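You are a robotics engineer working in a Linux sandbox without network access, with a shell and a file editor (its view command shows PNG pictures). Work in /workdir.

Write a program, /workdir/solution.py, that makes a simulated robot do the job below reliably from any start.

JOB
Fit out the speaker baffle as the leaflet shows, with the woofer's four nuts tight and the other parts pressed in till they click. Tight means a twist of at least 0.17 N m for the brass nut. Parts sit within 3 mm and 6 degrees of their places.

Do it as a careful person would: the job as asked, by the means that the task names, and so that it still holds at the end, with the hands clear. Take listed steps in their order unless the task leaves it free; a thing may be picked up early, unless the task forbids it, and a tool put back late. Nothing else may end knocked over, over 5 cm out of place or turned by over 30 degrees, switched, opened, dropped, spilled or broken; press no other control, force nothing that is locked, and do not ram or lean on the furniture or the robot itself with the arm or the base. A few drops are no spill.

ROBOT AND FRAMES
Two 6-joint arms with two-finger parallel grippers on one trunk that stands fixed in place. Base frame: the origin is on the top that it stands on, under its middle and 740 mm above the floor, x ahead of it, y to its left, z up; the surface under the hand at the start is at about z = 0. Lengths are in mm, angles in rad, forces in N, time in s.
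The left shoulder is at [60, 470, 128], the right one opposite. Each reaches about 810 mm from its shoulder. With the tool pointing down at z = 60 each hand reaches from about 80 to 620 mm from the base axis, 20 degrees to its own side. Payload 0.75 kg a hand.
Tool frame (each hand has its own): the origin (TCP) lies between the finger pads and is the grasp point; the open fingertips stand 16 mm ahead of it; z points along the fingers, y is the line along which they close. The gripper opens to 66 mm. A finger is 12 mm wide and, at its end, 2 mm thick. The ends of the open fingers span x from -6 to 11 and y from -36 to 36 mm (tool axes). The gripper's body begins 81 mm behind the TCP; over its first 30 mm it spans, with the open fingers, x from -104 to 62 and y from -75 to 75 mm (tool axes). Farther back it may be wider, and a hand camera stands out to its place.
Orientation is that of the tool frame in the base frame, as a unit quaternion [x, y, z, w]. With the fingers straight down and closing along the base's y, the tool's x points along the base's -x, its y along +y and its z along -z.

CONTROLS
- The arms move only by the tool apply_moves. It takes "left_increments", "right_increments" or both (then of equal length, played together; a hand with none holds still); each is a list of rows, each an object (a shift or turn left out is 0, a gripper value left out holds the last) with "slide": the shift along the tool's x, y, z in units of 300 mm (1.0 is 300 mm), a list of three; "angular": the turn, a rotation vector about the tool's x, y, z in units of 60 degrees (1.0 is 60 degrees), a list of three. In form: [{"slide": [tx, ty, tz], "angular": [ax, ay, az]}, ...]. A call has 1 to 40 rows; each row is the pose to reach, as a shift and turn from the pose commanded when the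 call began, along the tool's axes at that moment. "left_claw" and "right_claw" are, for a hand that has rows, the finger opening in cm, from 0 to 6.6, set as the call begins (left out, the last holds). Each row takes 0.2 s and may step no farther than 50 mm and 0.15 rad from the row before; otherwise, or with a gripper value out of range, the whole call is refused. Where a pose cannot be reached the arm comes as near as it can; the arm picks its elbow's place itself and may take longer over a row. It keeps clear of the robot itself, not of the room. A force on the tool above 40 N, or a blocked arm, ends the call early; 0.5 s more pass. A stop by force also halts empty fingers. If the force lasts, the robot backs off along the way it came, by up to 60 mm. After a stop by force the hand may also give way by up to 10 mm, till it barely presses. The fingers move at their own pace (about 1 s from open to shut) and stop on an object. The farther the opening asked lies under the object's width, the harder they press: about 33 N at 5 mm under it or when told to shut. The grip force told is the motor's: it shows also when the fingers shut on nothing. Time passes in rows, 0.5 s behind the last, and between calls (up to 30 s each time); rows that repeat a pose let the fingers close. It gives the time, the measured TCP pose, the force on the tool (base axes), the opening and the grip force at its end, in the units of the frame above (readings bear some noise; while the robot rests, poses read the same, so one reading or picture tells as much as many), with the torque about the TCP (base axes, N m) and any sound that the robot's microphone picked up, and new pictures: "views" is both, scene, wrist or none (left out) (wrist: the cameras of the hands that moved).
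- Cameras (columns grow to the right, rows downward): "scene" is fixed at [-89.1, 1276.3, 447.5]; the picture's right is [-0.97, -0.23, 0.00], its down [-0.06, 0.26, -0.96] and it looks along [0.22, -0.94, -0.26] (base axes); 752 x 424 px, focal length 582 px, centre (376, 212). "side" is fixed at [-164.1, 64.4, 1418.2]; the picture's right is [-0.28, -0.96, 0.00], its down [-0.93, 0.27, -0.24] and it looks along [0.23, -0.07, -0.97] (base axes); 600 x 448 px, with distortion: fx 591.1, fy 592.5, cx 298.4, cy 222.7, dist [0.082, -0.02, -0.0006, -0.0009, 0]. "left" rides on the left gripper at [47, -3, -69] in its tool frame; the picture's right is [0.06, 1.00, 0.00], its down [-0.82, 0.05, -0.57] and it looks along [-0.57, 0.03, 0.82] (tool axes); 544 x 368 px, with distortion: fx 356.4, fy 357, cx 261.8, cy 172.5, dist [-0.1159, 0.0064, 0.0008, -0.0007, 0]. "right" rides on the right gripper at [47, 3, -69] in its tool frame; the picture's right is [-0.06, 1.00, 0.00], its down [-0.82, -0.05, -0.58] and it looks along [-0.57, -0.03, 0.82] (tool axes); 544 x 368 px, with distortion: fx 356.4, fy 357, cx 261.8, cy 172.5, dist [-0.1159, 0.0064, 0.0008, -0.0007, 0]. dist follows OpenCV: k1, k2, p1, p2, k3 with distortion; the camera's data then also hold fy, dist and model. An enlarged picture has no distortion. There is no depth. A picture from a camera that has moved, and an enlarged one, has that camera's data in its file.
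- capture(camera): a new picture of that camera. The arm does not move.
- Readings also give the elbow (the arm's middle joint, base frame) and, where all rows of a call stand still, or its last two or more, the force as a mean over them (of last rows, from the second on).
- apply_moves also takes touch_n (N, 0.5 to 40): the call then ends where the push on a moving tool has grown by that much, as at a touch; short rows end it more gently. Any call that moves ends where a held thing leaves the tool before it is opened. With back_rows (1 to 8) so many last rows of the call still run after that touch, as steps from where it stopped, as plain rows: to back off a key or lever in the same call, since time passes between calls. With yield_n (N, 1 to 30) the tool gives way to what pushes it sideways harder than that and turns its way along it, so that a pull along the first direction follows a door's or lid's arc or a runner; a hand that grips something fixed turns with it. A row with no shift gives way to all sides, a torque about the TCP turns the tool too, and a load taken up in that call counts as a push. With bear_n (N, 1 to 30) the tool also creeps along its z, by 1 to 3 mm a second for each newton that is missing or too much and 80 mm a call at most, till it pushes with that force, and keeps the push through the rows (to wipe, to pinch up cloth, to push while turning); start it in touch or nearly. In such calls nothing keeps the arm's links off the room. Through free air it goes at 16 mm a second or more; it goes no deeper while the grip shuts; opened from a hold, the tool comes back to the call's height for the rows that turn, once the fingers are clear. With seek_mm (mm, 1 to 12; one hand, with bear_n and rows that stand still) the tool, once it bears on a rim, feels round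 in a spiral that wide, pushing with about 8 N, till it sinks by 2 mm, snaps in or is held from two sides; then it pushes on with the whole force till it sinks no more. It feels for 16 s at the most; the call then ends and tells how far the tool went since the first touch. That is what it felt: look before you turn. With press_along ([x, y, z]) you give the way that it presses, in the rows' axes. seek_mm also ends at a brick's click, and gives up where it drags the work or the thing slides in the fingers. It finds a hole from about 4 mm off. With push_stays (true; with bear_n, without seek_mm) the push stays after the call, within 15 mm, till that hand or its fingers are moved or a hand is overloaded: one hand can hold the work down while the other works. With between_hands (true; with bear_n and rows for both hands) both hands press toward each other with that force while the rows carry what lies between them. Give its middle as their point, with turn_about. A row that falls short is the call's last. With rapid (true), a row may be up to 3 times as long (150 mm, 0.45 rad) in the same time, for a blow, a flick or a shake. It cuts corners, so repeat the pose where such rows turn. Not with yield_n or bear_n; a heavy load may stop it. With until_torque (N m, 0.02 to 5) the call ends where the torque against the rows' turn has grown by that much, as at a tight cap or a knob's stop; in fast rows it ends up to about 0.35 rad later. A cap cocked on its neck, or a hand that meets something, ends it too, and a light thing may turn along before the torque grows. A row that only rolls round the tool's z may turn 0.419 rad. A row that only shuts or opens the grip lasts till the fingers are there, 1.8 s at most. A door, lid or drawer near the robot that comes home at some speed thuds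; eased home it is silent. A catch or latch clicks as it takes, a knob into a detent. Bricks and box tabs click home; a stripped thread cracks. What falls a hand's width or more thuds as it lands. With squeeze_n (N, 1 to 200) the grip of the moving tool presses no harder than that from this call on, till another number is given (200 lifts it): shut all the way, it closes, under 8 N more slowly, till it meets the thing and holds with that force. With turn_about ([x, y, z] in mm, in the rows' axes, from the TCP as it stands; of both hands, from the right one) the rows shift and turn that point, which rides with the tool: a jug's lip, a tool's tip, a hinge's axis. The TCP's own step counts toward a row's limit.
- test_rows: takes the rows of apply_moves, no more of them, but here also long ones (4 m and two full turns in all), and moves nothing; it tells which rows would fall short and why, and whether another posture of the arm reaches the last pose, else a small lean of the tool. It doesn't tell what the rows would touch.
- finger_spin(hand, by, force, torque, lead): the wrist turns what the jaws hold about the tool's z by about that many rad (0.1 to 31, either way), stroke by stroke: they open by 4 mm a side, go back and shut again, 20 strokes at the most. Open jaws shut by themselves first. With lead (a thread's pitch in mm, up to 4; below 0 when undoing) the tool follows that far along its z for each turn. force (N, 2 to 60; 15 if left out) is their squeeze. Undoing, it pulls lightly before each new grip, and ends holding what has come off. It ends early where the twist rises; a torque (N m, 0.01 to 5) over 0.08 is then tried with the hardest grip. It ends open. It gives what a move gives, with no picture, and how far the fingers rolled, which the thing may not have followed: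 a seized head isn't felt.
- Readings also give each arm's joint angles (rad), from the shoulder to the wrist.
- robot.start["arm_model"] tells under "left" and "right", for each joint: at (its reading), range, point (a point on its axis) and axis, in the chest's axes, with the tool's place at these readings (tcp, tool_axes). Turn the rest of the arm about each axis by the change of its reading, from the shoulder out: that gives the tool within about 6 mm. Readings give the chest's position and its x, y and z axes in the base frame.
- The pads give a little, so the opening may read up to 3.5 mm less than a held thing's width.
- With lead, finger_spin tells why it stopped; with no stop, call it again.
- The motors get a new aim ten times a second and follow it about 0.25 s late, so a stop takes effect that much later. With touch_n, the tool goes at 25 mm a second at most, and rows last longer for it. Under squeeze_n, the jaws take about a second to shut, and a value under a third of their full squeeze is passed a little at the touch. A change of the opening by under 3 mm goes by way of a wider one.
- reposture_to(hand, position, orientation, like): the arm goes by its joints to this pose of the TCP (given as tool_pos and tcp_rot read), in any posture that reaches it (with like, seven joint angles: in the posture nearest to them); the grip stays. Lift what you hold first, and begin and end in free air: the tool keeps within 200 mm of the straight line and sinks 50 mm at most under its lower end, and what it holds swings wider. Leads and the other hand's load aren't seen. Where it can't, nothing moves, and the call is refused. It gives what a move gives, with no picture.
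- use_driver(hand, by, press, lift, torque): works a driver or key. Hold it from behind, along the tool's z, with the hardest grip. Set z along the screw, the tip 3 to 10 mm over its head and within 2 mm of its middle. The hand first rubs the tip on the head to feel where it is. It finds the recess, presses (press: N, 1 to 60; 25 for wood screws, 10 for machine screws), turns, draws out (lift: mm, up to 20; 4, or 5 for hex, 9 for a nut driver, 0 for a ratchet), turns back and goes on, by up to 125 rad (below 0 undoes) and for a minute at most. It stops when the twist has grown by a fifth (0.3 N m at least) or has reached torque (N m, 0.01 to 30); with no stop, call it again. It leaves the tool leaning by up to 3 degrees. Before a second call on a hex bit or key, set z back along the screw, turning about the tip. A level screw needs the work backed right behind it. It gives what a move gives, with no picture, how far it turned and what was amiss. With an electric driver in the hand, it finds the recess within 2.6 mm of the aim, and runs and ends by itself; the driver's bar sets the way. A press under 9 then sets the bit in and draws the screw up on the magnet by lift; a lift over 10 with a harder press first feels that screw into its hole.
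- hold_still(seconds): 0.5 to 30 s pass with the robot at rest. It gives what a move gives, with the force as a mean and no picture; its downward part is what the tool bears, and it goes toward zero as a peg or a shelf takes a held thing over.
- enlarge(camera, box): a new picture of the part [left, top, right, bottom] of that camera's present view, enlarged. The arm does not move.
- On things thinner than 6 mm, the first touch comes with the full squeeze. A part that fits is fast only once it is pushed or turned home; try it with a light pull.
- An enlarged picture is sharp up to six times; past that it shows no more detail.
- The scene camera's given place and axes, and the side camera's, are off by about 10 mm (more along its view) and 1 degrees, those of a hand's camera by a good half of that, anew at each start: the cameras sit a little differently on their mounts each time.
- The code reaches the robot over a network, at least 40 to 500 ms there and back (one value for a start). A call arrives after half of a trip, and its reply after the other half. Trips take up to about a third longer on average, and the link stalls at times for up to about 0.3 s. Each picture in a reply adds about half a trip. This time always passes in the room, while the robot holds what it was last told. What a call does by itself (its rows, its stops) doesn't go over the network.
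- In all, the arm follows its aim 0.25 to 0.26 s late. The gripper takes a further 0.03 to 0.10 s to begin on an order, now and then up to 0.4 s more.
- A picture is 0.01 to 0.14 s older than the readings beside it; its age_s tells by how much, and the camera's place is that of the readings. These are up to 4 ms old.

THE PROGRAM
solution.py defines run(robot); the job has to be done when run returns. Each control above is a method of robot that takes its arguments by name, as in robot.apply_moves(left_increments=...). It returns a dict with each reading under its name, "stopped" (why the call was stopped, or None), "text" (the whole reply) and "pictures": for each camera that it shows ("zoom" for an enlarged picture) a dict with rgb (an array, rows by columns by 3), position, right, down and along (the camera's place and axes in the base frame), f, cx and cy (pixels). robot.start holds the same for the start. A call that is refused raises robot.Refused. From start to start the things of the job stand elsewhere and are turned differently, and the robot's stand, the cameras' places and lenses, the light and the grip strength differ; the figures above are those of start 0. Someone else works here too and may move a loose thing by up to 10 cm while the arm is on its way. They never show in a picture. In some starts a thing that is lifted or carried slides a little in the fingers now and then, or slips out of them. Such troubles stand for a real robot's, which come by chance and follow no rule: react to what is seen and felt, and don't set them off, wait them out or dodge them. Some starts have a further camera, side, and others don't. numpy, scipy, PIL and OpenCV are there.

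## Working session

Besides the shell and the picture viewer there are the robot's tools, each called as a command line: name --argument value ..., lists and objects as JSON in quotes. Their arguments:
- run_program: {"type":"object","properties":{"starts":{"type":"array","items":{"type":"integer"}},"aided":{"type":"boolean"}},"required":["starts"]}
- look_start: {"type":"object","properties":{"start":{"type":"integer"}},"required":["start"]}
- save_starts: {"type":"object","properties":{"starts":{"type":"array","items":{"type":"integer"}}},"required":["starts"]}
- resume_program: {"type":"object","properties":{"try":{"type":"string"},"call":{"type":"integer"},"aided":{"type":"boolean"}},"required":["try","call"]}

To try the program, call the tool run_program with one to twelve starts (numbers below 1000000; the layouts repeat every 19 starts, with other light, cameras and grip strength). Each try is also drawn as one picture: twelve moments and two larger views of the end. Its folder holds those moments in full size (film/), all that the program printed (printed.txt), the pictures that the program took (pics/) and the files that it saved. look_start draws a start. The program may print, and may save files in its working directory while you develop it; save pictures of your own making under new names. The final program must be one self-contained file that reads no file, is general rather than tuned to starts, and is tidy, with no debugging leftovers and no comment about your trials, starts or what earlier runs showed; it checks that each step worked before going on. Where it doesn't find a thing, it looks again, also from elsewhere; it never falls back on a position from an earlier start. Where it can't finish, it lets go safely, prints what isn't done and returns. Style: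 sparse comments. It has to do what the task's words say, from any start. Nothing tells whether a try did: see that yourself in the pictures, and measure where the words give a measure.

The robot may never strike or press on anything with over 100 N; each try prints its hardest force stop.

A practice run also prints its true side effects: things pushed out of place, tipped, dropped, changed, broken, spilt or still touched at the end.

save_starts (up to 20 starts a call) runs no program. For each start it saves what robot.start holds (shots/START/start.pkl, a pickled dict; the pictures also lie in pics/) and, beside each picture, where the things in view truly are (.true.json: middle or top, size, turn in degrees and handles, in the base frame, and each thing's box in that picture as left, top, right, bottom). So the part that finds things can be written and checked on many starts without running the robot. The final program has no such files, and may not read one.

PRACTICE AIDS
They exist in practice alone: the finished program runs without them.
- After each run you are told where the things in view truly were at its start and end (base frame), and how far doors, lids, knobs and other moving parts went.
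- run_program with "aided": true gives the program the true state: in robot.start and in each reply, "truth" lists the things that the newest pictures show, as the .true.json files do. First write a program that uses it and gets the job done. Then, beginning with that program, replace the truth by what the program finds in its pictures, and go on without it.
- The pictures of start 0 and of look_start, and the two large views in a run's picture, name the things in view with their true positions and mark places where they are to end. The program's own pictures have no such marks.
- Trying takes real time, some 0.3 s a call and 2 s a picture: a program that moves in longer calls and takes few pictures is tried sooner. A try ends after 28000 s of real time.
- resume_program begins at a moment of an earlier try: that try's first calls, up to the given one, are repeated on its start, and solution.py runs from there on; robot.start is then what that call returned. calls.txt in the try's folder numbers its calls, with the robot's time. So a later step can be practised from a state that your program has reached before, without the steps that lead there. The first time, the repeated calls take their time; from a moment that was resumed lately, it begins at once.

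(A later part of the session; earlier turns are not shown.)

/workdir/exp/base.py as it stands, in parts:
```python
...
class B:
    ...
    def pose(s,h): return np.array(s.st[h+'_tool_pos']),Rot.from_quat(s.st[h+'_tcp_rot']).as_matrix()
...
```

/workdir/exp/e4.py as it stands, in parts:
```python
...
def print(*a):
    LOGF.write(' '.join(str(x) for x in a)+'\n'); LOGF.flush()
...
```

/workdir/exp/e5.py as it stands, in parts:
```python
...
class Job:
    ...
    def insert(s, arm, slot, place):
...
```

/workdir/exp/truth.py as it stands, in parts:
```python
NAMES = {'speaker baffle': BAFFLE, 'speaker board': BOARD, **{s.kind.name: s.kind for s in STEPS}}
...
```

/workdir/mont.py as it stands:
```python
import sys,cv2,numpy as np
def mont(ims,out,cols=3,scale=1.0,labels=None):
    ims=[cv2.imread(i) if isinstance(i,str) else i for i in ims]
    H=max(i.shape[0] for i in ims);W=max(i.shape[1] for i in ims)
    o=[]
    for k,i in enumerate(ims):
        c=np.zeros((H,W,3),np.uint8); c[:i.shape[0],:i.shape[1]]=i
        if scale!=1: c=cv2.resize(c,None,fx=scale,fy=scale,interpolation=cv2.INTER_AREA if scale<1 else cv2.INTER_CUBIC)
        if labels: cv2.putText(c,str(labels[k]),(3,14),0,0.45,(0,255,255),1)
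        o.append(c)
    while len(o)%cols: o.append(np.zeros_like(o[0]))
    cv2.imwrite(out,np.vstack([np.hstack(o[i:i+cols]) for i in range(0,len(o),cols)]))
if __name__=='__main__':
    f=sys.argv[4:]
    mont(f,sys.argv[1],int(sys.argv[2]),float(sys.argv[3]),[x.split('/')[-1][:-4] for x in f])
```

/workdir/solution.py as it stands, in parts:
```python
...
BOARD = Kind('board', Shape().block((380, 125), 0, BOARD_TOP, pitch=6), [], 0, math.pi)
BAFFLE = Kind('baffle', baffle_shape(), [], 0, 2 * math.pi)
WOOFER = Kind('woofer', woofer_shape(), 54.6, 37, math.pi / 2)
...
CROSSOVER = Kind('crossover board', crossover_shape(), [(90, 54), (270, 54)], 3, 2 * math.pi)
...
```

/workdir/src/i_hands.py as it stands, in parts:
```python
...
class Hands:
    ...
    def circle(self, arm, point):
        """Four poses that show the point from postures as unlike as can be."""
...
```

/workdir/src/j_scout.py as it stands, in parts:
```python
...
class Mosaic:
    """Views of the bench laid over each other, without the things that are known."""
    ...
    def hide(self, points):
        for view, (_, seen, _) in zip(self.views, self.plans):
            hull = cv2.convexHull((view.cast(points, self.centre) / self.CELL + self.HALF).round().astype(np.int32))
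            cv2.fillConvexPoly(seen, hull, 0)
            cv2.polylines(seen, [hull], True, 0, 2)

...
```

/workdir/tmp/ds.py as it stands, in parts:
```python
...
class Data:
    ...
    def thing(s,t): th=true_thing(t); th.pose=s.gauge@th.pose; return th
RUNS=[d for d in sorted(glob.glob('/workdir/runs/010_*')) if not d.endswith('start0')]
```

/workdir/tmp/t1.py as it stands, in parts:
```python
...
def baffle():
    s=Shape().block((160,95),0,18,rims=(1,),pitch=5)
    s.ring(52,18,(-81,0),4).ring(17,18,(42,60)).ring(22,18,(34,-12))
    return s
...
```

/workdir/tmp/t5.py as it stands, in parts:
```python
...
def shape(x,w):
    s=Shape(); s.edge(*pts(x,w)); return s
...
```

```bash
cd /workdir && cat src_old/h_job_keep.py; cat exp/e6.py
```

```text
class Job:
    def __init__(self, robot):
        self.robot = robot
        self.arms = [Arm(robot, side) for side in ('left', 'right')]
        self.bench = Bench(self.arms)
        self.planner = Planner(self.bench, self.arms)
        self.busy = set(self.arms)

    def park(self, arm):
        arm.travel(Pose(aim(0, 20 * DEG), arm.linkage.shoulder * (1, 1, 0) + (210, 0, 250)), 130, claw=OPEN)
        self.busy.discard(arm)

    def go(self, arm, goal, **args):
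        for other in self.busy - {arm}:
            self.park(other)
        self.busy.add(arm)
        level = self.bench.level(arm.tool.p, goal.p, arm.load) if self.bench.parts else 130
        arm.travel(goal, level, rest=2, **args)

    def outlook(self, arm, point, distance, like=None, slant=20 * DEG):
        """The best tool pose from which to see a point."""
        choices = []
        for yaw, lean in itertools.product(np.arange(-180, 180, 20) * DEG, np.arange(-36, 37, 12) * DEG):
            choices.append(aim(yaw, lean))
        found = []
        for R in choices + ([like] if like is not None else []):
            tool = arm.viewpoint(point, R, distance, 12 * DEG)
            steep = angle_between(tool @ arm.eye.p - point, UP)
            if steep < 50 * DEG and arm.reaches(tool):
                turn = abs(arm.solve(tool)[5]) * 0.2 if like is None else norm(rotvec_of(R @ like.T)) * 0.5
                found.append((abs(steep - slant) + turn, tool))
        for _, tool in sorted(found, key=lambda f: f[0]):
            if self.bench.room(tool @ gripper_points(OPEN)) > 12:
                return tool
        return None

    def recognise(self, view, thing, reach):
        """The part's pose near where it is thought to be, whichever way it lies."""
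        kind, middle = thing.kind, thing.middle
        others = self.bench.screens(middle, [thing])
        turns = attitudes(kind) if kind.radius < 50 else [spin(UP * a * DEG) @ thing.pose.R for a in range(-6, 7, 3)]
        turns = hint(thing, turns)
        poses = view.slide(kind.shape, [resting(kind, R, *middle[:2], self.bench.ground(middle)) for R in turns], reach)
        fits = [view.fit(kind.alone, pose, (14, 9, 6, 4), trust_of(8, 12), others) for pose in poses[:6]]
        fit = max(fits, key=lambda f: (f.share - 0.3) * f.count)
        if fit.pose.tilt < 4 * DEG:
            level = flat(*fit.pose.p, fit.pose.yaw)
            fit = view.fit(kind.alone, level, (4, 4), trust_of(3, (0.3, 0.3, 3)), others)
        log(' recognise', kind.name, 'moved', Thing(kind, fit.pose).middle - middle, 'foot', fit.pose.p, 'tilt', fit.pose.tilt / DEG, fit.share, fit.count)
        draw(view, [(kind.alone, fit.pose, others)], 'see' + kind.name)
        return fit

    def inspect(self, thing, arm, like=None):
        view_from = self.outlook(arm, thing.middle, 125 + 1.5 * max(thing.kind.radius, thing.kind.height / 2), like)
        if view_from is None:
            raise Setback('no view of the %s' % thing.kind.name)
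        self.go(arm, view_from, claw=OPEN)
        fit = self.recognise(arm.look(thing.bounds(16)), thing, 18)
        if fit.share < 0.45:
            raise Setback('the %s is not where it was' % thing.kind.name)
        thing.pose = untwisted(thing.kind, fit.pose)

    def pick(self, thing, plan):
        arm, kind = plan.arm, thing.kind
        tool = thing.pose @ plan.grasp
        above = ((thing.pose @ kind.shape.points - tool.p) @ -tool.axis).max() + TIP + 10
        start = tool.shifted(-tool.axis * above)
        self.go(arm, start, claw=plan.width + 14)
        view = arm.look(thing.bounds(8))
        fit = view.fit(kind.alone, thing.pose, (12, 8, 5), trust_of(1.5, 1.5), self.bench.screens(thing.middle, [thing]))
        log(' before grasp', fit.pose.minus(thing.pose) * (1, 1, 1, 57, 57, 57), fit.share, fit.count)
        draw(view, [(kind.alone, fit.pose, ())], 'pre' + kind.name)
        if fit.count > 20 and fit.share < 0.35:
            raise Setback('the %s has moved' % kind.name)
        tool = tool.shifted(Thing(kind, fit.pose).middle - thing.middle)
        thing.pose = fit.pose
        arm.settle(tool.shifted(-tool.axis * above), 2.5)
        arm.line(tool, 7)
        arm.settle(tool, 1.5)
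        arm.grip(0)
        log(' gripped', arm.opening, 'of', plan.width, tool.minus(arm.tool)[:3])
        if abs(arm.opening - plan.width + 1) > 4:
            raise Setback('the fingers missed the %s' % kind.name)
        held = arm.tool.inv() @ thing.pose
        middle = held @ (UP * kind.height / 2)
        closing = held.R @ plan.grasp.R[:, 1] if kind.period else unit(EY - held.axis * held.axis[1])
        R = swing(closing, EY) @ held.R
        arm.load, arm.held = thing, Pose(R, middle * (1, 0, 1) - R[:, 2] * kind.height / 2)
        arm.line(arm.tool.shifted(UP * 18), 8, rest=0)

    def check_load(self, arm, view):
        kind = arm.load.kind
        fit = view.fit(kind.alone, arm.tool @ arm.held, (14, 8, 5, 4), trust_of(2, (2, 2, 3 if kind.period else 0.01)))
        log(' in hand', (arm.tool.inv() @ fit.pose).minus(arm.held) * (1, 1, 1, 57, 57, 57), (arm.tool.inv() @ fit.pose).p, fit.share, fit.count)
        arm.load.pose, arm.held = fit.pose, arm.tool.inv() @ fit.pose

    def release(self, arm, opening):
        thing = arm.load
        if thing:
            thing.pose = untwisted(thing.kind, arm.tool @ arm.held)
        arm.grip(opening)
        arm.load = None
        arm.line(arm.tool.shifted(-arm.tool.axis * 45), 15, rest=0)

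    def set_down(self, plan):
        arm = plan.arm
        self.go(arm, (plan.goal @ arm.held.inv()).shifted(UP * 20))
        self.check_load(arm, arm.look())
        goal = plan.goal @ arm.held.inv()
        arm.line(goal.shifted(-UP * 2), 5, touching=True)
        log(' set down', arm.tool.minus(goal) * (1, 1, 1, 57, 57, 57), arm.force)
        self.release(arm, plan.width + 12)

    def sight_carrier(self, view, slot, load):
        """Updates the baffle's pose so that it is exact at the slot."""
        bench, carrier = self.bench, self.bench.carrier(slot)
        point = carrier.pose @ slot.place.p
        pieces = BAFFLE.alone + [(part.kind.shape, part.seat) for part in bench.fitted if part.kind is not NUT]
        others = bench.screens(point, [bench.baffle] + [part for part in bench.fitted if part.kind is not NUT])
        rough = view.fit(pieces, bench.baffle.pose, (16, 10, 6, 4), trust_of((4, 4, 1.5), (0.4, 0.4, 1)), others)
        bench.move_baffle(rough.pose)
        others = bench.screens(point, [carrier])
        fit = view.fit(carrier.kind.alone, carrier.pose, (4, 3), trust_of((0.7, 0.7, 0.3), (0.1, 0.1, 0.3)), others)
        exact = fit.pose @ slot.place.p
        level = flat(0, 0, 0, (fit.pose @ (carrier.seat or Pose()).inv()).yaw)
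        bench.move_baffle(level.shifted(exact - level @ (carrier.seat or Pose()) @ slot.place.p))
        log(' carrier', exact - point, rough.share, rough.count, fit.share, fit.count)
        draw(view, [(carrier.kind.alone, fit.pose, others)] + ([(load.kind.alone, load.pose, ())] if load else []), 'hover' + slot.kind.name)
        return rough

    def insert(self, slot, plan):
        arm, kind = plan.arm, slot.kind
        thing, carrier = arm.load, self.bench.carrier(slot)
        planned = (carrier.pose @ plan.goal @ plan.grasp).R

        def goal(height):
            place = (carrier.pose @ plan.goal).shifted(UP * height)
            if kind.period:
                return place @ arm.held.inv()
            R = swing(planned @ arm.held.axis, UP) @ planned
            return Pose(R, place.p - R @ arm.held.p)

        def offset():
            return (arm.tool @ arm.held).p - (carrier.pose @ plan.goal).p

        self.go(arm, goal(slot.travel + 30))
        for attempt in range(5):
            view = arm.look()
            self.check_load(arm, view)
            self.sight_carrier(view, slot, thing)
            arm.line(goal(slot.travel + 4), 8)
            if attempt == 0:
                continue
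            arm.settle(goal(slot.travel + 3.5), 0.8)
            log(' hover', offset(), arm.force)
            arm.line(goal(slot.travel - 7), 2.5, touching=True, rest=2)
            log(' lowered', offset(), arm.force)
            if offset()[2] > slot.travel - 2:
                low = goal(slot.travel - 5)
                arm.follow([arm.joints(low.shifted(vec(math.cos(a), math.sin(a), 0) * min(a * 0.4, 4))) for a in np.arange(1, 20) * 0.9]
                           + [arm.joints(low)], touching=True)
                log(' wiggled', offset(), arm.force)
            if offset()[2] < slot.travel - 2:
                break
        else:
            log(' NOT ENTERED')
        finish(self, arm, slot, offset, goal)
        thing.seat = (carrier.seat or Pose()) @ plan.goal
        self.release(arm, plan.width + 8)
        self.bench.move_baffle(self.bench.baffle.pose)
        verify(self, arm, thing, slot)

    def install(self, slot):
        seen = None
        for _ in range(8):
            loose = [part for part in self.bench.parts if part.kind is slot.kind and not part.seat]
            thing = seen or min(loose, key=lambda part: norm(part.middle - self.bench.carrier(slot).pose @ slot.place.p))
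            plan = self.planner.plan(thing, slot) or Plan(0, min(self.arms, key=lambda arm: norm(arm.linkage.shoulder - thing.middle)), Pose(), 0, None, False)
            self.inspect(thing, plan.arm, (thing.pose @ plan.grasp).R if plan.goal else None)
            plan, seen = self.planner.plan(thing, slot), thing
            if plan is None:
                raise Setback('no grasp for the %s' % slot.kind.name)
            log(slot.kind.name, plan.arm.side, 'final' if plan.final else 'relay', plan.cost, 'lean', (180 - plan.grasp.tilt / DEG), 'to', plan.goal.p, 'tilt', plan.goal.tilt / DEG, 't', now())
            self.pick(thing, plan)
            if plan.final:
                return self.insert(slot, plan)
            self.set_down(plan)

NAMES = {'speaker baffle': BAFFLE, 'speaker board': BOARD, **{s.kind.name: s.kind for s in LEAFLET}}
def true_thing(t):
    k = NAMES[t['name']]; R = spin(UP * t['yaw'] * DEG) @ spin(EX * (t['tilt'] if t['tilt'] > 60 else 0) * DEG)
    th = Thing(k, untwisted(k, Pose(R, np.array(t['centre']) - R[:, 2] * k.height / 2))); return th
def nearest_truth(thing):
    c = [t for t in ROBOT.truth if NAMES.get(t['name']) is thing.kind]
    return min(c, key=lambda t: norm(thing.middle - t['centre'])) if c else None
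def hint(thing, turns):
    t = nearest_truth(thing)
    log(' truth', t and (t['centre'], t['tilt'], t['yaw']))
    return [R for R in turns if abs(Pose(R).tilt / DEG - t['tilt']) < 21] or turns if t else turns
def survey(s):
    shots = []
    for arm in s.arms:
        sg = 1 if arm.side == 'left' else -1; pics = []
        for heading, radius, lean in ((-80, 400, 12), (-48, 400, 12), (-16, 400, 12), (16, 400, 12), (85, 230, 30), (30, 230, 30), (-25, 230, 30), (-80, 230, 30)):
            a = heading * DEG * sg; R = aim(a, lean * DEG); cam = arm.linkage.shoulder * (1, 1, 0) + vec(radius * math.cos(a), radius * math.sin(a), 330)
            s.go(arm, Pose(R, cam - R @ arm.eye.p)); pics.append((arm.q, s.robot.capture(camera=arm.side)['pictures'][arm.side]))
        c = []
        for yaw, lean, d in itertools.product(np.arange(0, 360, 30) * DEG, vec(-25, -5, 15, 35) * DEG, (240, 320)):
            T = arm.viewpoint(s.bench.baffle.pose @ vec(-10, 0, PANEL), aim(yaw, lean), d)
            if arm.reaches(T) and arm.lowest(T) > 110 and s.bench.room(T @ gripper_points(OPEN)) > 30 and abs(arm.solve(T)[5]) < 2.2: c.append((T, arm.solve(T)))
        pick = [min(c, key=lambda v: norm(v[1] - arm.q))]
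        while len(pick) < 4: pick.append(max(c, key=lambda v: min(norm((v[1] - p[1]) * (2, 2, 2, 1, 1, .5)) for p in pick)))
        for T, q in sorted(pick, key=lambda v: v[1][5]):
            s.go(arm, T); pics.append((arm.q, s.robot.capture(camera=arm.side)['pictures'][arm.side]))
        arm.find_fingers([p for _, p in pics])
        for q, p in pics[:2] + pics[8:]:
            v = arm.view(p, q); B = s.bench.baffle.pose
            if not v.sees(v.pixels(B.p), 20): continue
            P = v.slide(BAFFLE.shape, [B.nudged(vec(0, 0, dz, 0, 0, a * DEG)) for a in range(-6, 7, 2) for dz in (-8, 0, 8)], 50, 2.5)
            f = max((v.fit(BAFFLE.alone, p_, (12, 8, 5, 3, 3), trust_of(30, 4)) for p_ in P[:3]), key=lambda f: f.share)
            if f.share > 0.5 and f.count > 200: shots.append(sight_of(arm, q, v, f))
    t0 = s.bench.baffle.pose; s.bench.baffle.pose = calibrate(s.arms, shots, t0); log('baffle', len(shots), s.bench.baffle.pose.minus(t0) * (1, 1, 1, 57, 57, 57), now())
    for a in s.arms: log(a.side, a.errors[:3], a.errors[3:11] / DEG, a.errors[11:14], a.errors[14:] / DEG)
    _VIEWS.append({a.side: a.errors for a in s.arms})
def finish(s, arm, slot, offset, goal):
    def state(tag, r): log('  ', tag, 't', r['time'], offset(), 'F', arm.force, 'Mz', r[arm.side + '_moment'][2], 'w', arm.opening, r[arm.side + '_finger_force'], 'q5', arm.q[5], txt(r))
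    if slot.kind is not NUT:
        arm.line(goal(-3), 3, touching=True); log('   pushed', offset(), arm.force)
        for F in (6, 12, 20, 30):
            r = arm.press(F, 2.4); state('press %d' % F, r)
            if 'click' in r['text']: break
        return
    arm.line(goal(-3), 3, touching=True); log('   pushed', offset(), arm.force)
    nth = sum(p.kind is NUT for p in s.bench.fitted); T = arm.tool
    free = [a for a in np.arange(-2.8, 2.81, .2) if arm.reaches(T @ flat(0, 0, 0, a - arm.q[5])) and s.bench.room(T @ flat(0, 0, 0, a - arm.q[5]) @ BODY) > 5]
    lo, hi = min(free), max(free); log('   range', lo, hi, len(free))
    def peek():
        v = arm.look(); draw(v, [], 'spin'); t = nearest_truth(arm.load); b = nearest_truth(s.bench.baffle); log('    truth', t and (t['centre'], t['yaw'], t['tilt']), b and (b['centre'], b['yaw']))
    peek(); total = 0
    for i in range(9):
        q0 = arm.q[5]
        if hi - q0 > .3:
            r = arm.roll(hi - q0, 0.41, claw=0, wait=4 if i else 0, squeeze_n=(12, 20, 200, 12)[nth], until_torque=0.12); state('turn', r); total += arm.q[5] - q0
            if nth == 0: peek()
            if r['stopped']: break
        r = arm.roll(lo - arm.q[5], 0.41, claw=29, wait=2); state('back', r)
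    log('   total', total); peek()
    for tq in (0.2, 0.3, 0.45, 0.7)[:2 + 2 * (nth == 3)]:
        if hi - arm.q[5] < 1.0: arm.roll(-2, 0.41, claw=29, wait=2)
        r = arm.roll(0.9, 0.04, claw=0, wait=5, squeeze_n=200, until_torque=tq); state('tight %.2f' % tq, r); peek()
        r = arm.roll(-0.15, 0.15, claw=29, wait=3); state('relax', r)
    arm.lag = np.zeros(6)
def verify(s, arm, thing, slot):
    T = arm.viewpoint(thing.middle, arm.tool.R, 125 + 1.5 * thing.kind.radius, 12 * DEG)
    if arm.reaches(T) and s.bench.room(T @ gripper_points(OPEN)) > 5: arm.line(T, claw=OPEN, rest=2)
    v = arm.look(); s.sight_carrier(v, slot, None); t = nearest_truth(thing); b = nearest_truth(s.bench.baffle)
    f = v.fit(thing.kind.alone, thing.pose, (12, 8, 5, 3), trust_of(3, (2, 2, 2)), s.bench.screens(thing.middle, [thing]))
    log(' verify', thing.pose.inv() @ f.pose.p, f.pose.tilt / DEG, f.share, 'truth', t and (t['centre'], t['tilt'], t['yaw']), b and (b['centre'], b['yaw']))
def with_board(th):
    b = next(t for t in th if t.kind is BAFFLE); w = next(t for t in th if t.kind is WOOFER)
    return th if any(t.kind is BOARD for t in th) else th + [Thing(BOARD, flat(330 if b.pose.p[0] > 300 else 280, -220 if b.pose.p[1] < -200 else b.pose.p[1], 0, -90 * DEG))]
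def run(robot):
    global ROBOT
    ROBOT = robot = Spy(robot); s = Job(robot)
    T = {t['name'] + str(t['centre']): t for t in robot.start['truth'] if t['name'] in NAMES}; th = with_board([true_thing(t) for t in T.values()])
    s.bench.baffle, s.bench.board = [next(t for t in th if t.kind is k) for k in (BAFFLE, BOARD)]; s.bench.board.pose.p[2] = 0
    try:
        survey(s); s.bench.parts = [t for t in th if t.kind not in (BAFFLE, BOARD)]
        first = round(s.bench.board.pose.p[1]) in FIRST
        for slot in LEAFLET[:5] if first else LEAFLET[5:]:
            if now() > 520: break
            try: s.install(slot)
            except Exception as e:
                import traceback; log('FAILED', slot.kind.name, repr(e) if isinstance(e, Setback) else traceback.format_exc())
                for a in s.busy: a.grip(OPEN); a.load = None; a.line(a.raised(a.tool, 110))
        for a in list(s.busy): s.park(a)
    except Exception:
        import traceback; log(traceback.format_exc())
    dump()
FIRST = (180, -20, -170)
```

```bash
cd /workdir && cat exp/dev_tail.py exp/truth.py exp/e7.py tmp/ds.py tmp/d2.py; cat tmp/sim.py
```

```text
# ---------------- dev harness ----------------
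import pickle, time as _time
np.set_printoptions(precision=1, suppress=True, linewidth=170)
_LOG = open('out.txt', 'w'); _REC = []; _TRUTH = {}
def log(*a): _LOG.write(' '.join(('%.2f' % x) if isinstance(x, float) else str(x) for x in a) + '\n'); _LOG.flush()
def dump(): pickle.dump(_REC, open('log.pkl', 'wb'))
class Spy:
    def __init__(s, robot): s._r = robot; s.start = robot.start; s.Refused = robot.Refused; s.truth = list(robot.start.get('truth') or []); s.rec('start', {}, robot.start)
    def rec(s, n, k, r):
        q = dict(r)
        if r.get('pictures'):
            q['pictures'] = {c: dict(p, rgb=cv2.imencode('.png', p['rgb'])[1]) for c, p in r['pictures'].items()}
            s.truth = r.get('truth') or []
        _REC.append((n, {a: b for a, b in k.items()}, q))
    def __getattr__(s, n):
        def f(**k):
            r = getattr(s._r, n)(**k); s.rec(n, k, r); return r
        return f
def draw(view, items, name):
    im = view.rgb[:, :, ::-1].astype(np.uint8).copy(); m = view.blind > 0; im[m] = im[m] // 2 + np.uint8([50, 0, 50])
    for k, (pieces, pose, others) in enumerate(items):
        for x, y in view.edges(pieces, pose, others)[1]: cv2.circle(im, (int(x * 8), int(y * 8)), 7, [(0, 0, 255), (0, 255, 0), (255, 0, 255), (255, 255, 0)][k % 4], -1, cv2.LINE_AA, 3)
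    cv2.imwrite('o_%03d_%s.jpg' % (len(_REC), name.replace(' ', '_')), im)

_VIEWS = []
def trace(arm, view, q): view.rgb is arm.lens["rgb"] or _VIEWS.append(dict(i=len(_REC) - 1, side=arm.side, q=q, R=view.pose.R, p=view.pose.p, errors=arm.errors.copy(), opening=arm.opening, load=arm.load and arm.load.kind.name))
def now(): return next(r['time'] for n, k, r in _REC[::-1] if 'time' in r)
def dump(): pickle.dump(_REC, open('log.pkl', 'wb')); pickle.dump(_VIEWS, open('views.pkl', 'wb'))
def txt(r): return ' | '.join(l for l in r['text'].split('\n') if not l.startswith(('left', 'right', 'chest', 'time', 'truth', 'stops so far'))).replace('; the commanded pose is now the measured one', ';=')[:300]

NAMES = {'speaker baffle': BAFFLE, 'speaker board': BOARD, **{s.kind.name: s.kind for s in STEPS}}
def true_thing(t):
    k = NAMES[t['name']]; R = spin(UP * t['yaw'] * DEG) @ spin(EX * (t['tilt'] if t['tilt'] > 60 else 0) * DEG)
    return Thing(k, untwisted(k, Pose(R, np.array(t['centre']) - R[:, 2] * k.height / 2)))
def all_truth():
    T = {}
    for n, k, r in _REC:
        now_ = [t for t in r.get('truth') or [] if t['name'] in NAMES]
        for t in now_:
            same = [k for k, u in T.items() if u['name'] == t['name'] and (t['name'] != 'brass nut' or norm(np.subtract(u['centre'], t['centre'])) < 15)]
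            T[same[0] if same else len(T)] = t
    return list(T.values())

def run(robot):
    robot = Spy(robot); arms = [Arm(robot, side) for side in ('left', 'right')]; bench = Bench(arms); hands = Hands(arms, bench); scout = Scout(hands); planner = Planner(bench, arms)
    try:
        scout.survey(); T = all_truth(); _VIEWS.append({'survey': len(_REC), 'errors': {a.side: a.errors for a in arms}, 'baffle': (bench.baffle.pose.R, bench.baffle.pose.p), 'board': (bench.board.pose.R, bench.board.pose.p)})
        for th in (bench.baffle, bench.board): log(th.kind.name, th.pose.p, th.pose.yaw / DEG, [(t['centre'], t['yaw']) for t in T if NAMES[t['name']] is th.kind], now())
        for a in arms: log(a.side, a.errors[:3], a.errors[3:11] / DEG, a.errors[11:14], a.errors[14:] / DEG)
        bench.parts = [true_thing(t) for t in T if NAMES[t['name']] not in (BAFFLE, BOARD)]
        for th in sorted(bench.parts, key=lambda th: th.middle[1]):
            picks = planner.picks(th); arm = picks[0][1] if picks else min(arms, key=lambda a: norm(a.linkage.shoulder - th.middle))
            like = (th.pose @ picks[0][2]).R if picks else None
            for k in range(2 if th.pose.tilt > 1 or th.kind in (RESISTOR, PORT) or len(bench.grounds(th.middle, th.kind.radius + 2)) > 1 else 1):
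                tool = hands.outlook(arm, th, like if k == 0 else spin(UP * (1.3 if arm.q[5] > 0 else -1.3)) @ arm.tool.R)
                if tool is None: log('no view', th.kind.name); continue
                hands.go(arm, tool, claw=OPEN); v = arm.look(th.bounds(16)); _VIEWS[-1]['of'] = (th.kind.name, th.middle)
        arm = hands.out[0]; hands.park(arm); rng = np.random.default_rng(int(abs(robot.start['left_tool_pos'][2] * 10))); out = []
        for _ in range(24):
            h, roll, lean, z = rng.uniform(-1.2, 1.2), rng.choice([0, 0.7, -0.7, 1.57, -1.57, 2.3, -2.3]), rng.choice([0, 0, 12, -12, 24, -24]), rng.choice([12, 30, 60, 110])
            R = aim(h + roll, lean * DEG); back = arm.linkage.forward(arm.q + arm.lag).inv()
            P = [Pose(R, arm.linkage.shoulder * (1, 1, 0) + (r * math.cos(h), r * math.sin(h), z)) for r in [260] + list(range(220, 50, -10))]
            try:
                r = robot.test_rows(**{arm.side + '_increments': [{'slide': ((back @ p).p / 300).tolist(), 'angular': (rotvec_of((back @ p).R) / (60 * DEG)).tolist()} for p in P]})
                out.append((arm.side, h, roll, lean, z, r['text']))
            except robot.Refused as e: log('refused', e)
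        pickle.dump(out, open('self.pkl', 'wb')); log('end', now())
    except Exception:
        import traceback; log(traceback.format_exc())
    dump()
import sys,time; sys.path.insert(0,'/workdir')
import lib
from lib import *
lib.trace=lib.draw=lambda *a:None
lib.log=lambda *a:None
exec(open('/workdir/exp/truth.py').read(),lib.__dict__); NAMES=lib.NAMES; true_thing=lib.true_thing
class Data:
    def __init__(s,d):
        s.L=L=load(d); V=pickle.load(open(d+'/views.pkl','rb')); k=next(i for i,v in enumerate(V) if 'survey' in v); S=V[k]; s.n=S['survey']
        s.arms={x:Arm(Fake(L),x) for x in('left','right')}
        for x,a in s.arms.items(): a.errors=S['errors'][x]; a.opening=66
        s.bench=Bench(list(s.arms.values())); s.bench.baffle=Thing(BAFFLE,Pose(*S['baffle'])); s.bench.lay_board(Pose(*S['board']))
        s.views=[]
        for i,(n,kw,r) in enumerate(L[:s.n]):
            if n=='capture':
                a=s.arms[kw['camera']]; a.read(L[i-1][2]); s.views.append(a.view(r['pictures'][a.side]))
        lib._REC=L[:s.n]; s.T=lib.all_truth(); b=next(t for t in s.T if t['name']=='speaker board'); s.gauge=s.bench.board.pose@flat(*b['centre'][:2],0,b['yaw']*DEG).inv()
        s.close=[]
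        for v in V[k+1:]:
            if 'of' in v:
                a=s.arms[v['side']]; r=L[v['i']][2]; p=list(r['pictures'].values())[0]; c=[t for t in r['truth'] if NAMES.get(t['name']) and NAMES[t['name']].name==v['of'][0]]
                t=min(c,key=lambda t:norm(v['of'][1]-t['centre'])) if c else None
                if t and norm(v['of'][1]-t['centre'])<10: s.close.append((a.view(p,v['q']),t))
        s.scout=Scout(Hands(list(s.arms.values()),s.bench))
        s.bench.leaflet.pose=s.scout.place_of(s.bench.leaflet,s.views,80)
    def thing(s,t): th=true_thing(t); th.pose=s.gauge@th.pose; return th
RUNS=[d for d in sorted(glob.glob('/workdir/runs/010_*')) if not d.endswith('start0')]
import sys; sys.path.insert(0,'/workdir/tmp')
from ds import *
KINDS=[WOOFER,CROSSOVER,LARGE_COIL,SMALL_COIL,TWEETER,PORT,NUT,LARGE_CAPACITOR,RESISTOR,SMALL_CAPACITOR]
for d in RUNS[int(sys.argv[1])::2]:
    D=Data(d); t1=time.time(); M=Mosaic(D.views,D.bench); M.hide(D.bench.baffle.pose@BAFFLE.shape.points); TH=[D.thing(t) for t in D.T if NAMES[t['name']] in KINDS]
    print(d[-7:])
    for k in KINDS:
        o=[];c=[]; n=1+3*(k is NUT)
        for p,sc in M.leads(k)[:n+(4 if k.size<40 else 1)]:
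            th,sh=D.scout.match(D.views,k,p)
            if th is None: o.append('--'); continue
            near=min(TH,key=lambda t:norm((t.middle-th.middle)[:2])); e=norm((near.middle-th.middle)[:2]); c.append((sh+sc/2,th))
            o.append(('[%.2f/%.2f e%d t%d/%d]'%(sh,sc,e,th.pose.tilt/DEG,near.pose.tilt/DEG) if near.kind is k and e<15 else '%.2f/%.2f%s'%(sh,sc,near.kind.name[0]+near.kind.name.split()[-1][:2] if e<near.kind.size+5 else '')))
        for _,th in sorted(c,key=lambda c:-c[0])[:n]: M.hide(th.pose@k.shape.points); D.bench.parts.append(th)
        if k.size<40: print('  ',k.name[:9].ljust(9),*[x.replace('0.','.') for x in o])
    print('   %.0fs'%(time.time()-t1))
"""Crude offline stand-in for the robot: kinematics, grasping, snapping and a painter's renderer."""
import sys,pickle,json,glob,os,time,copy; import numpy as np, cv2
W='/workdir'; os.makedirs('/tmp/fk',exist_ok=True)
G={}; src=open(W+'/solution.py').read()
def boot(tag):
    d='/tmp/fk/'+tag; os.makedirs(d,exist_ok=True); os.chdir(d)
    for f in glob.glob('*'): os.remove(f)
    exec(compile(src,W+'/solution.py','exec'),G); globals().update({k:v for k,v in G.items() if not k.startswith('__') and k not in('run','Sim')})
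COL={'baffle':((215,160,90),)*2,'board':((125,150,165),(170,140,90)),'woofer':((45,42,40),(30,28,28)),'brass nut':((235,190,60),(160,115,30)),'port tube':((62,62,62),(48,48,48)),'tweeter':((50,50,50),(32,32,32)),
 'crossover board':((55,140,80),(30,80,45)),'large coil':((230,125,65),(170,85,40)),'small coil':((230,125,65),(170,85,40)),'resistor':((235,230,210),(185,180,160)),'small capacitor':((215,170,40),(190,150,30)),'large capacitor':((30,70,180),(25,55,150))}
class Refused(Exception): pass
class Sim:
    Refused=Refused
    def __init__(s,n,trouble=0):
        s.rng=np.random.default_rng(n); d=pickle.load(open(f'{W}/shots/{n%19}/start.pkl','rb')); T={}; s.trouble=trouble
        for f in glob.glob(f'{W}/shots/{n%19}/pics/*.true.json'):
            for t in json.load(open(f))['things']: T[t['name']+str(t['centre'])]=t
        s.names={'speaker baffle':BAFFLE,'speaker board':BOARD,**{x.kind.name:x.kind for x in STEPS}}; s.things=[]
        for t in T.values():
            if t['name'] in s.names:
                k=s.names[t['name']]; R=spin(UP*t['yaw']*DEG)@spin(EX*(t['tilt'] if t['tilt']>60 else 0)*DEG); s.things.append(Thing(k,Pose(R,np.array(t['centre'])-R[:,2]*k.height/2)))
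        s.baffle=next(t for t in s.things if t.kind is BAFFLE)
        if not any(t.kind is BOARD for t in s.things): b=s.baffle.pose.p; s.things.append(Thing(BOARD,flat(330 if b[0]>300 else 280,max(b[1],-220),0,-90*DEG)))
        s.board=next(t for t in s.things if t.kind is BOARD); s.board.pose.p[2]=0
        s.start=d; s.arms={x:Arm(s,x) for x in('left','right')}; s.t=0; s.calls=0; s.bench=Bench(list(s.arms.values())); s.bench.board,s.bench.baffle=s.board,s.baffle
        s.bench.parts=[t for t in s.things if t.kind not in(BAFFLE,BOARD)]
        for t in s.bench.parts:
            c=t.middle; t.pose=resting(t.kind,t.pose.R,c[0],c[1],s.bench.ground(c)); t.turned=0; t.on=None
        for a in s.arms.values(): a.errors=a.TYPICAL+s.rng.normal(size=17)*a.SPREAD*np.r_[np.full(11,.7),np.full(6,.6)]; a.cmd=a.q.copy(); a.opening=66; a.load=None
        s.start=dict(d,**s.reply()); s.start['pictures']={x:s.render(x) for x in s.arms}
    def truth(s):
        inv={v:k for k,v in s.names.items()}
        return [dict(name=inv[t.kind],centre=t.middle.round().tolist(),yaw=round(t.pose.yaw/DEG if t.pose.tilt<1 else math.atan2(t.pose.R[1,0],t.pose.R[0,0])/DEG),tilt=round(t.pose.tilt/DEG)) for t in s.things]
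    def reply(s,stopped=None,heard=None,text=''):
        r=dict(stopped=stopped,text=text+(stopped or ''),time=round(s.t,1),truth=s.truth(),pictures={}); s.calls+=1
        if heard: r['heard']=heard
        for x,a in s.arms.items():
            j=np.zeros(7); j[Linkage.JOINTS]=a.q*a.linkage.signs
            r.update({x+'_joint angles':j.round(3).tolist(),x+'_tool_pos':a.linkage.forward(a.q).p.round(1).tolist(),x+'_contact_force':[0,0,0],x+'_moment':[0,0,0],x+'_grip_width':a.opening,x+'_finger_force':25. if a.load else 0})
        return r
    def render(s,side,box=None):
        a=s.arms[side]; P=dict(a.lens)
        if box is not None:
            z=544/(box[2]-box[0]); P=dict(rgb=P['rgb'],f=P['f']*z,cx=(P['cx']-box[0])*z,cy=(P['cy']-box[1])*z)
        v=View(P,a.camera_at(a.q)); im=np.full((736,1088,3),(160,155,150),np.uint8); C=v.pose.p
        def px(p):
            l=(p-C)@v.pose.R; l=l[l[:,2]>15]
            return np.round(np.clip((v.lens(l)+.5)*2-.5,-3e4,3e4)*4).astype(np.int32) if len(l)>2 else None
        def fill(p,c,hull=False):
            q=px(p)
            if q is not None: cv2.fillPoly(im,[cv2.convexHull(q) if hull else q],tuple(int(x) for x in c),cv2.LINE_8,2)
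        an=np.linspace(0,2*np.pi,48); circ=lambda x,y,r,z:np.c_[x+r*np.cos(an),y+r*np.sin(an),z+0*an]
        def quad(c): return np.vstack([np.linspace(p,q,30) for p,q in zip(c,c[1:]+c[:1])])
        def paint(t):
            top,wall=COL[t.kind.name]; e=t.pose.inv()@C; n=t.kind.name; sh=t.kind.shape; up=e[2]>t.kind.height/2
            prims=[('b',b,b[2],b[5]) for b in sh.blocks]+[('r',r,r[3],r[4]) for r in sh.rods]
            for k,(ty,b,z0,z1) in enumerate(sorted(prims,key=lambda p:p[2] if up else -p[3])):
                tp,wl=(top,wall) if k==0 or n not in('baffle','crossover board') else ((225,220,200),(160,155,140))
                if ty=='b':
                    c=[(b[0],b[1]),(b[3],b[1]),(b[3],b[4]),(b[0],b[4])]
                    for i,ok in enumerate((e[1]<b[1],e[0]>b[3],e[1]>b[4],e[0]<b[0])):
                        if ok: fill(t.pose@quad([(*c[i],z0),(*c[(i+1)%4],z0),(*c[(i+1)%4],z1),(*c[i],z1)]),np.array(wl)*(1-.15*(i%2)))
                    if e[2]>z1 or e[2]<z0: fill(t.pose@quad([(*p,z1 if up else z0) for p in c]),tp)
                    if n=='baffle':
                        for r,at in((52,(-82,0)),(17.2,(42,60)),(21.7,(34,-12))): fill(t.pose@circ(*at,r,z1),(95,110,120))
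                    if n=='crossover board' and k: fill(t.pose@quad([(x,y-75.1,z1) for x,y in((20.1,6.2),(-20.1,6.2),(-20.1,-6.2),(20.1,-6.2))]),top)
                    if n=='woofer':
                        for at in CORNERS: fill(t.pose@circ(*at,3.3,3),(120,120,120))
                    if n=='resistor' and up and 'LETTERING' in G:
                        for st in LETTERING: cv2.polylines(im,[px(t.pose@np.array([(*p,15) for p in (*st,st[-1])]))],False,(40,40,40),max(1,round(1.6/v.grain(t.middle))),cv2.LINE_8,2) if v.grain(t.middle)>.06 else 0
                else:
                    x,y,r=b[:3]; fill(t.pose@np.vstack([circ(x,y,r,z0),circ(x,y,r,z1)]),np.array(wl)*(1+.25*(k%2)),True)
                    if (n in('woofer','tweeter')) and z1==t.kind.height: tp=(205,205,205)
                    if e[2]>z1 or e[2]<z0: fill(t.pose@circ(x,y,r,z1 if e[2]>z1 else z0),tp)
                    if n=='crossover board' and r>8: fill(t.pose@circ(x,y,r-3,z1),top)
            bore={'brass nut':2.85 if up else 3.88,'port tube':14.5,'large coil':5.1,'small coil':3.65,'small capacitor':5.9,'large capacitor':8.9}.get(n)
            if bore and(e[2]>t.kind.height or(e[2]<0 and 'cap' not in n)): fill(t.pose@circ(0,0,bore,t.kind.height*up),(215,215,215) if 'cap' in n else(25,22,20))
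        paint(s.board); paint(s.baffle)
        for t in sorted(s.bench.parts,key=lambda t:(t.kind not in(WOOFER,CROSSOVER) or t is a.load,-norm(t.middle-C))): paint(t)
        for sd in(-1,1): fill(a.tool@finger_points(a.opening,sd,np.arange(0,65,8)),(22,20,18),True)
        im=cv2.GaussianBlur(cv2.resize(im,(544,368),interpolation=cv2.INTER_AREA).astype(np.float32),(0,0),.8)+s.rng.normal(size=(368,544,3))
        return dict(P,rgb=im.clip(0,255).astype(np.uint8))
    def capture(s,camera): s.t+=.4; return dict(stopped=None,text='',truth=s.truth(),pictures={camera:s.render(camera)})
    def enlarge(s,camera,box): s.t+=.4; return dict(stopped=None,text='',truth=s.truth(),pictures={'zoom':s.render(camera,box)})
    def test_rows(s,**k): return dict(stopped=None,text='')
    def hold_still(s,seconds): s.t+=seconds; return s.reply()
    def slot_under(s,t,tol):
        for sl in STEPS:
            c=[x for x in s.bench.fitted+[s.baffle] if x.kind is sl.carrier]
            if sl.kind is t.kind and c:
                p=c[0].pose@sl.place
                if norm((p.p-t.pose.p)[:2])<tol and t.pose.tilt<.2 and abs(wrap(t.pose.yaw-p.yaw,t.kind.period or 1e-6))<.08: return sl,p
    def claw(s,a,w):
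        if a.load and w>a.opening+1:
            t,a.load=a.load,None
            if not t.seat and not t.on:
                R=t.pose.R; c=t.middle; R=swing(R[:,2],UP)@R if t.pose.tilt<.5 else swing(R[:,2],R[:,2]*(1,1,0))@R if t.pose.tilt<2.4 else swing(R[:,2],-UP)@R
                t.pose=resting(t.kind,R,c[0],c[1],s.bench.ground(c))
                if c[2]-t.middle[2]>8: print('  SIM drop',t.kind.name,round(c[2]-t.middle[2]))
        if a.load: return
        pad=np.array([(x,y,z) for x in(0,4,8) for z in(0,5,10,15) for y in np.arange(-a.opening/2,a.opening/2,.25)])
        for t in s.bench.around(a.tool.p,40,[s.board,s.baffle]):
            y=pad[t.kind.shape.distance(t.pose.inv()@(a.tool@pad))<0][:,1]
            if len(y) and np.ptp(y)>w and w<a.opening:
                a.opening=np.ptp(y)-.5; a.load=t
                if not t.on and not t.seat: t.pose=t.pose.shifted(-a.tool.R[:,1]*(y.max()+y.min())/2)
                a.held=a.tool.inv()@t.pose; return
        a.opening=w
    def apply_moves(s,**k):
        side='left' if 'left_increments' in k else 'right'; a=s.arms[side]; rows=k[side+'_increments']; base=a.linkage.forward(a.cmd); prev=Pose(); heard=None
        if not 1<=len(rows)<=40: raise Refused('rows %d'%len(rows))
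        if side+'_claw' in k:
            if not 0<=k[side+'_claw']<=6.6: raise Refused('claw')
            s.claw(a,k[side+'_claw']*10); s.t+=.8*(len(rows)==1)
        s.t+=.7
        for r in rows:
            P=Pose(spin(np.array(r['angular'])*60*DEG),np.array(r['slide'])*300); d=P.minus(prev); prev=P; s.t+=.2
            if norm(d[:3])>50 or norm(d[3:])>(.419 if norm(d[:5])<1e-6 else .15): raise Refused('step %s'%d)
            q=a.linkage.inverse(base@P)
            if q is None: print('  SIM unreachable'); continue
            a.cmd=q; q0=a.q; a.q=np.clip(a.q,q-a.SLACK,q+a.SLACK); t=a.load
            if t and t.on and t.kind is NUT and abs(a.q[5]-q0[5])>.02:
                t.turned=min(t.turned+a.q[5]-q0[5],39.3); t.pose=t.on.shifted(UP*(4-t.turned*.8/6.28-4+1)); t.pose.p[2]=41-t.turned*5/39.3
                if t.turned>=39.3 and 'until_torque' in k: t.seat=s.baffle.pose.inv()@t.pose; t.tight=max(getattr(t,'tight',0),k['until_torque']); a.cmd=a.q; return s.reply('the torque grew by the amount asked')
                continue
            if t and not t.seat:
                if s.trouble and s.rng.random()<.002*s.trouble and not t.on and t.pose.p[2]>30: print('  SIM slip',t.kind.name); s.claw(a,70); a.opening=0; return s.reply('what was held has left the tool')
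                old=t.pose; t.pose=a.tool@a.held; hit=s.slot_under(t,2.2) or (t.on and s.slot_under(t,8)); near=s.slot_under(t,14); low=(t.pose@t.kind.shape.points)[:,2].min()
                floor=hit[1].p[2]+(1 if t.kind is NUT else 1.5) if hit else near[1].p[2]+near[0].travel if near else s.bench.ground(t.middle)
                t.on=hit[1] if hit and low<hit[1].p[2]+hit[0].travel-1 else None
                if low<floor:
                    a.q=a.solve(a.tool.shifted(UP*(floor-low))); t.pose=a.tool@a.held
                    if hit and t.kind is not NUT and floor-low>5: t.pose=Pose(swing(t.pose.axis,UP)@t.pose.R,hit[1].p); t.seat=s.baffle.pose.inv()@t.pose; heard='snap'
            elif t:
                d=(a.tool@a.held).p[2]-t.pose.p[2]
                if d<0: a.q=a.solve(a.tool.shifted(-UP*d))
            if not t or not(t.on or t.seat):
                pts=a.tool@gripper_points(float(round(a.opening)))
                g=min([pts[:,2].min()]+[x.kind.shape.distance(x.pose.inv()@pts).min() for x in s.bench.around(a.tool.p,150,[t])])
                if g<-2.5: print('  SIM bump %.0f'%g,side,a.tool.p.round(),round(s.t))
        if s.trouble and s.rng.random()<.004*s.trouble:
            L=[t for t in s.bench.parts if not t.seat and not t.on and t.kind is not WOOFER and t.kind is not CROSSOVER and not any(t is x.load for x in s.arms.values())]
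            if L:
                t=L[s.rng.integers(len(L))]; sp=[p for p in s.bench.spots(t) if 40<norm(p-t.middle)<100]
                if sp: t.pose=resting(t.kind,t.pose.R,*sp[s.rng.integers(len(sp))]); print('  SIM moved',t.kind.name,round(s.t))
        return s.reply(None,heard)
if __name__=='__main__':
    for n in map(int,sys.argv[1:]):
        boot(str(n)); G.setdefault('trace',lambda *a:0); t0=time.time(); r=Sim(n,float(os.environ.get('T',0))); G['run'](r)
        print(n,'sim %.0fs calls %d real %.0fs'%(r.t,r.calls,time.time()-t0),'loose:',[t.kind.name for t in r.bench.parts if not t.seat],'tight',[getattr(t,'tight',0) for t in r.bench.parts if t.kind is NUT],flush=True)
```

View /workdir/start0/pics/000_side.png

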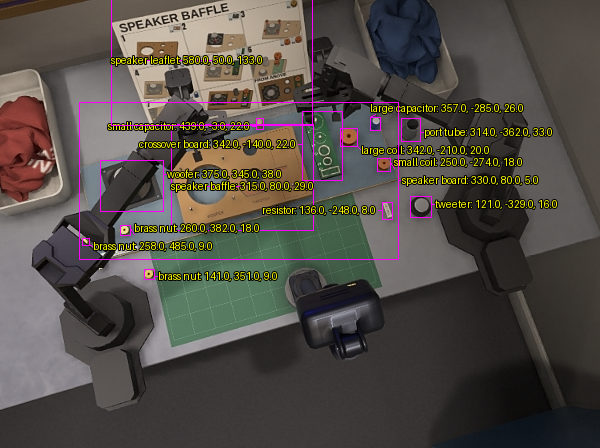

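```bash
cd /workdir && cat lib.py | head -30; cat > tmp/d3.py <<'E'
import sys; sys.path.insert(0,'/workdir/tmp')
from ds import *
ims=[]
for d in [r for r in RUNS if r.split('start')[1] in sys.argv[1:]]:
    D=Data(d); M=Mosaic(D.views,D.bench)
    C=np.array([np.where(s[...,None]>0,c,np.nan) for c,s,w in M.plans]); import warnings; warnings.simplefilter('ignore')
    med=np.nan_to_num(np.nanmedian(C,0)); 
    tot=sum(c*(s*w)[...,None] for c,s,w in M.plans)/(sum(s*w for c,s,w in M.plans)[...,None]+1e-6)
    im=np.clip(np.exp(tot)-12,0,255).astype(np.uint8)[::-1,:,::-1]; im=cv2.resize(im[:,70:330],None,fx=2,fy=2)
    ims.append(im)
cv2.imwrite('/workdir/tmp/m.png',np.hstack(ims))
E
python3 tmp/d3.py 5 14 18
```

```text
import glob,pickle,sys,os
for _f in sorted(glob.glob('/workdir/src/*.py')): exec(compile(open(_f).read(),_f,'exec'))
from mont import mont
np.set_printoptions(precision=2,suppress=True,linewidth=170)
def load(d):
    L=pickle.load(open(d+'/log.pkl','rb'))
    for n,k,r in L:
        for c,p in (r.get('pictures') or {}).items(): p['rgb']=cv2.imdecode(p['rgb'],1)
    return L
class Fake:
    def __init__(s,L): s.start=L[0][2]
def over(view, items, scale=1, gamma=1):
    im=(255*(view.rgb[:, :, ::-1]/255)**gamma).astype(np.uint8); m=view.blind>0; im[m]=im[m]//2+np.uint8([50,0,50]); im=cv2.resize(im,None,fx=scale,fy=scale)
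    for k,(pieces,pose,others) in enumerate(items):
        for x,y in view.edges(pieces,pose,others)[1]: cv2.circle(im,(int(((x+.5)*scale-.5)*8),int(((y+.5)*scale-.5)*8)),7,[(0,0,255),(0,255,0),(255,0,255),(255,255,0)][k%4],-1,cv2.LINE_AA,3)
    return im
```

View /workdir/tmp/m.png

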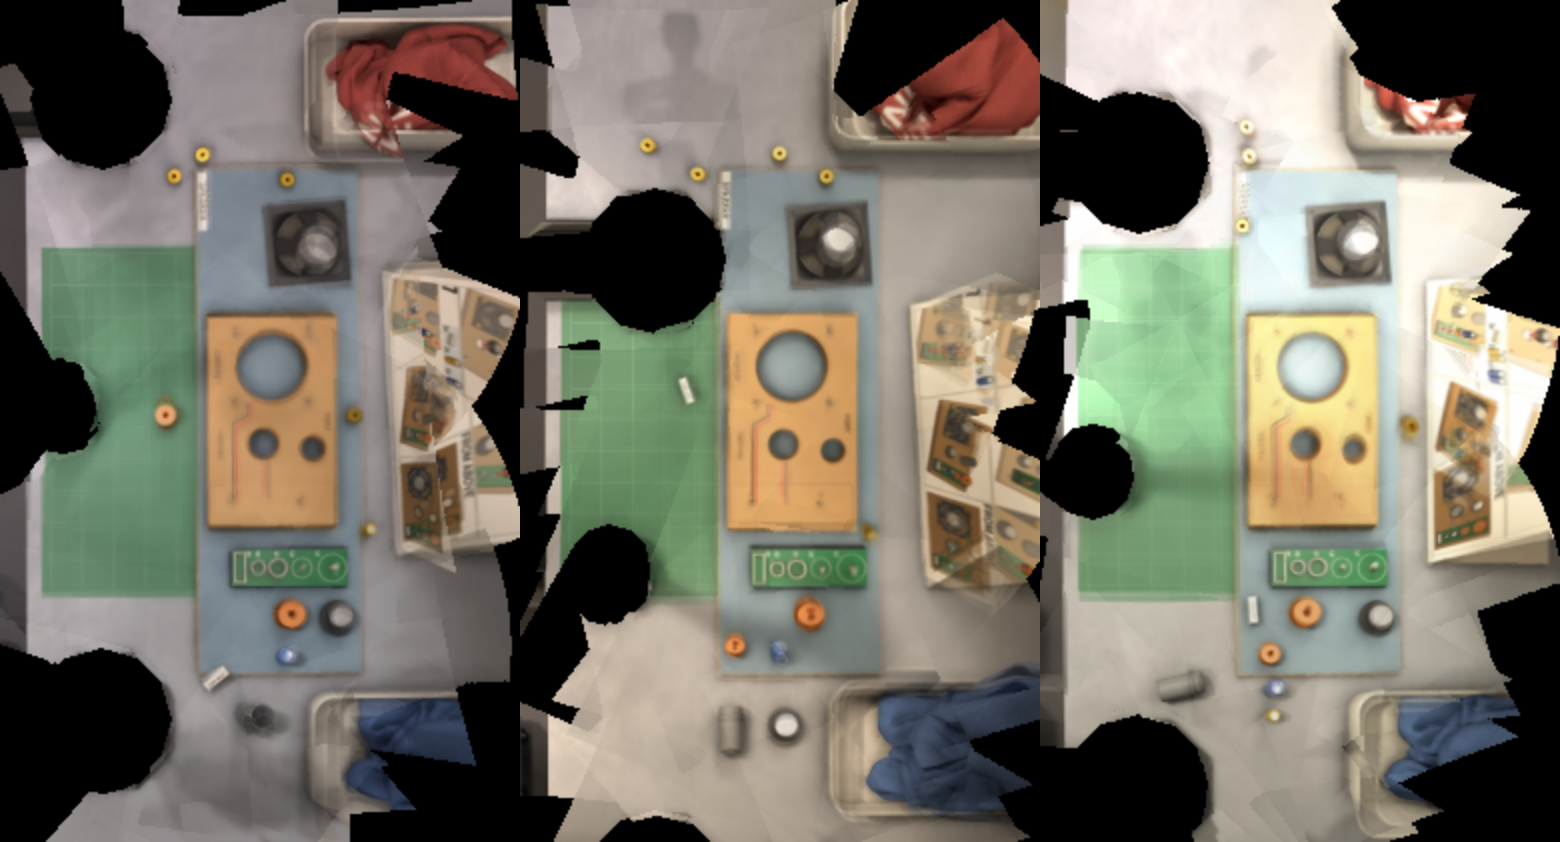

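```bash
cd /workdir && cat > tmp/d3.py <<'E'
import sys; sys.path.insert(0,'/workdir/tmp')
from ds import *
ims=[]
for d in [r for r in RUNS if r.split('start')[1] in sys.argv[1:]]:
    D=Data(d); t0=time.time(); M=Mosaic(D.views,D.bench); M.hide(D.bench.baffle.pose@BAFFLE.shape.points)
    for t in D.T:
        if NAMES[t['name']] in (WOOFER,CROSSOVER): th=D.thing(t); M.hide(th.pose@th.kind.shape.points)
    tot=0;W=0.15
    for (c,s,w) in M.plans:
        s=cv2.erode(s,np.ones((3,3)))
        gx,gy=cv2.Sobel(c,-1,1,0)/8,cv2.Sobel(c,-1,0,1)/8
        sc=s/((gx*gx+gy*gy).sum(2)+0.015)
        a,b,e=[cv2.GaussianBlur(((u*v).sum(2)*sc).astype(np.float32),(0,0),4.5) for u,v in((gx,gx),(gy,gy),(gx,gy))]
        m=(a+b)-np.hypot(a-b,2*e); ww=cv2.GaussianBlur(s.astype(np.float32),(0,0),4.5)**2*w
        tot=tot+m*ww; W=W+ww
    S=tot/W*M.allowed; print(time.time()-t0,S.max())
    im=cv2.cvtColor(np.clip(S*500,0,255).astype(np.uint8),cv2.COLOR_GRAY2BGR); im[~M.allowed]=(60,0,0)
    for t in D.T:
        if NAMES[t['name']] not in (BOARD,BAFFLE): p=(D.thing(t).middle-M.centre)[:2]/3+M.HALF; cv2.circle(im,tuple(p.round().astype(int).tolist()),1,(0,0,255),-1)
    im=cv2.resize(im[::-1,70:330],None,fx=2,fy=2)
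    ims.append(im)
cv2.imwrite('/workdir/tmp/m.png',np.hstack(ims))
E
python3 tmp/d3.py 5 14 18
```

```text
5.062663555145264 0.51123583
5.697319746017456 0.51404756
4.003298282623291 0.505395
```

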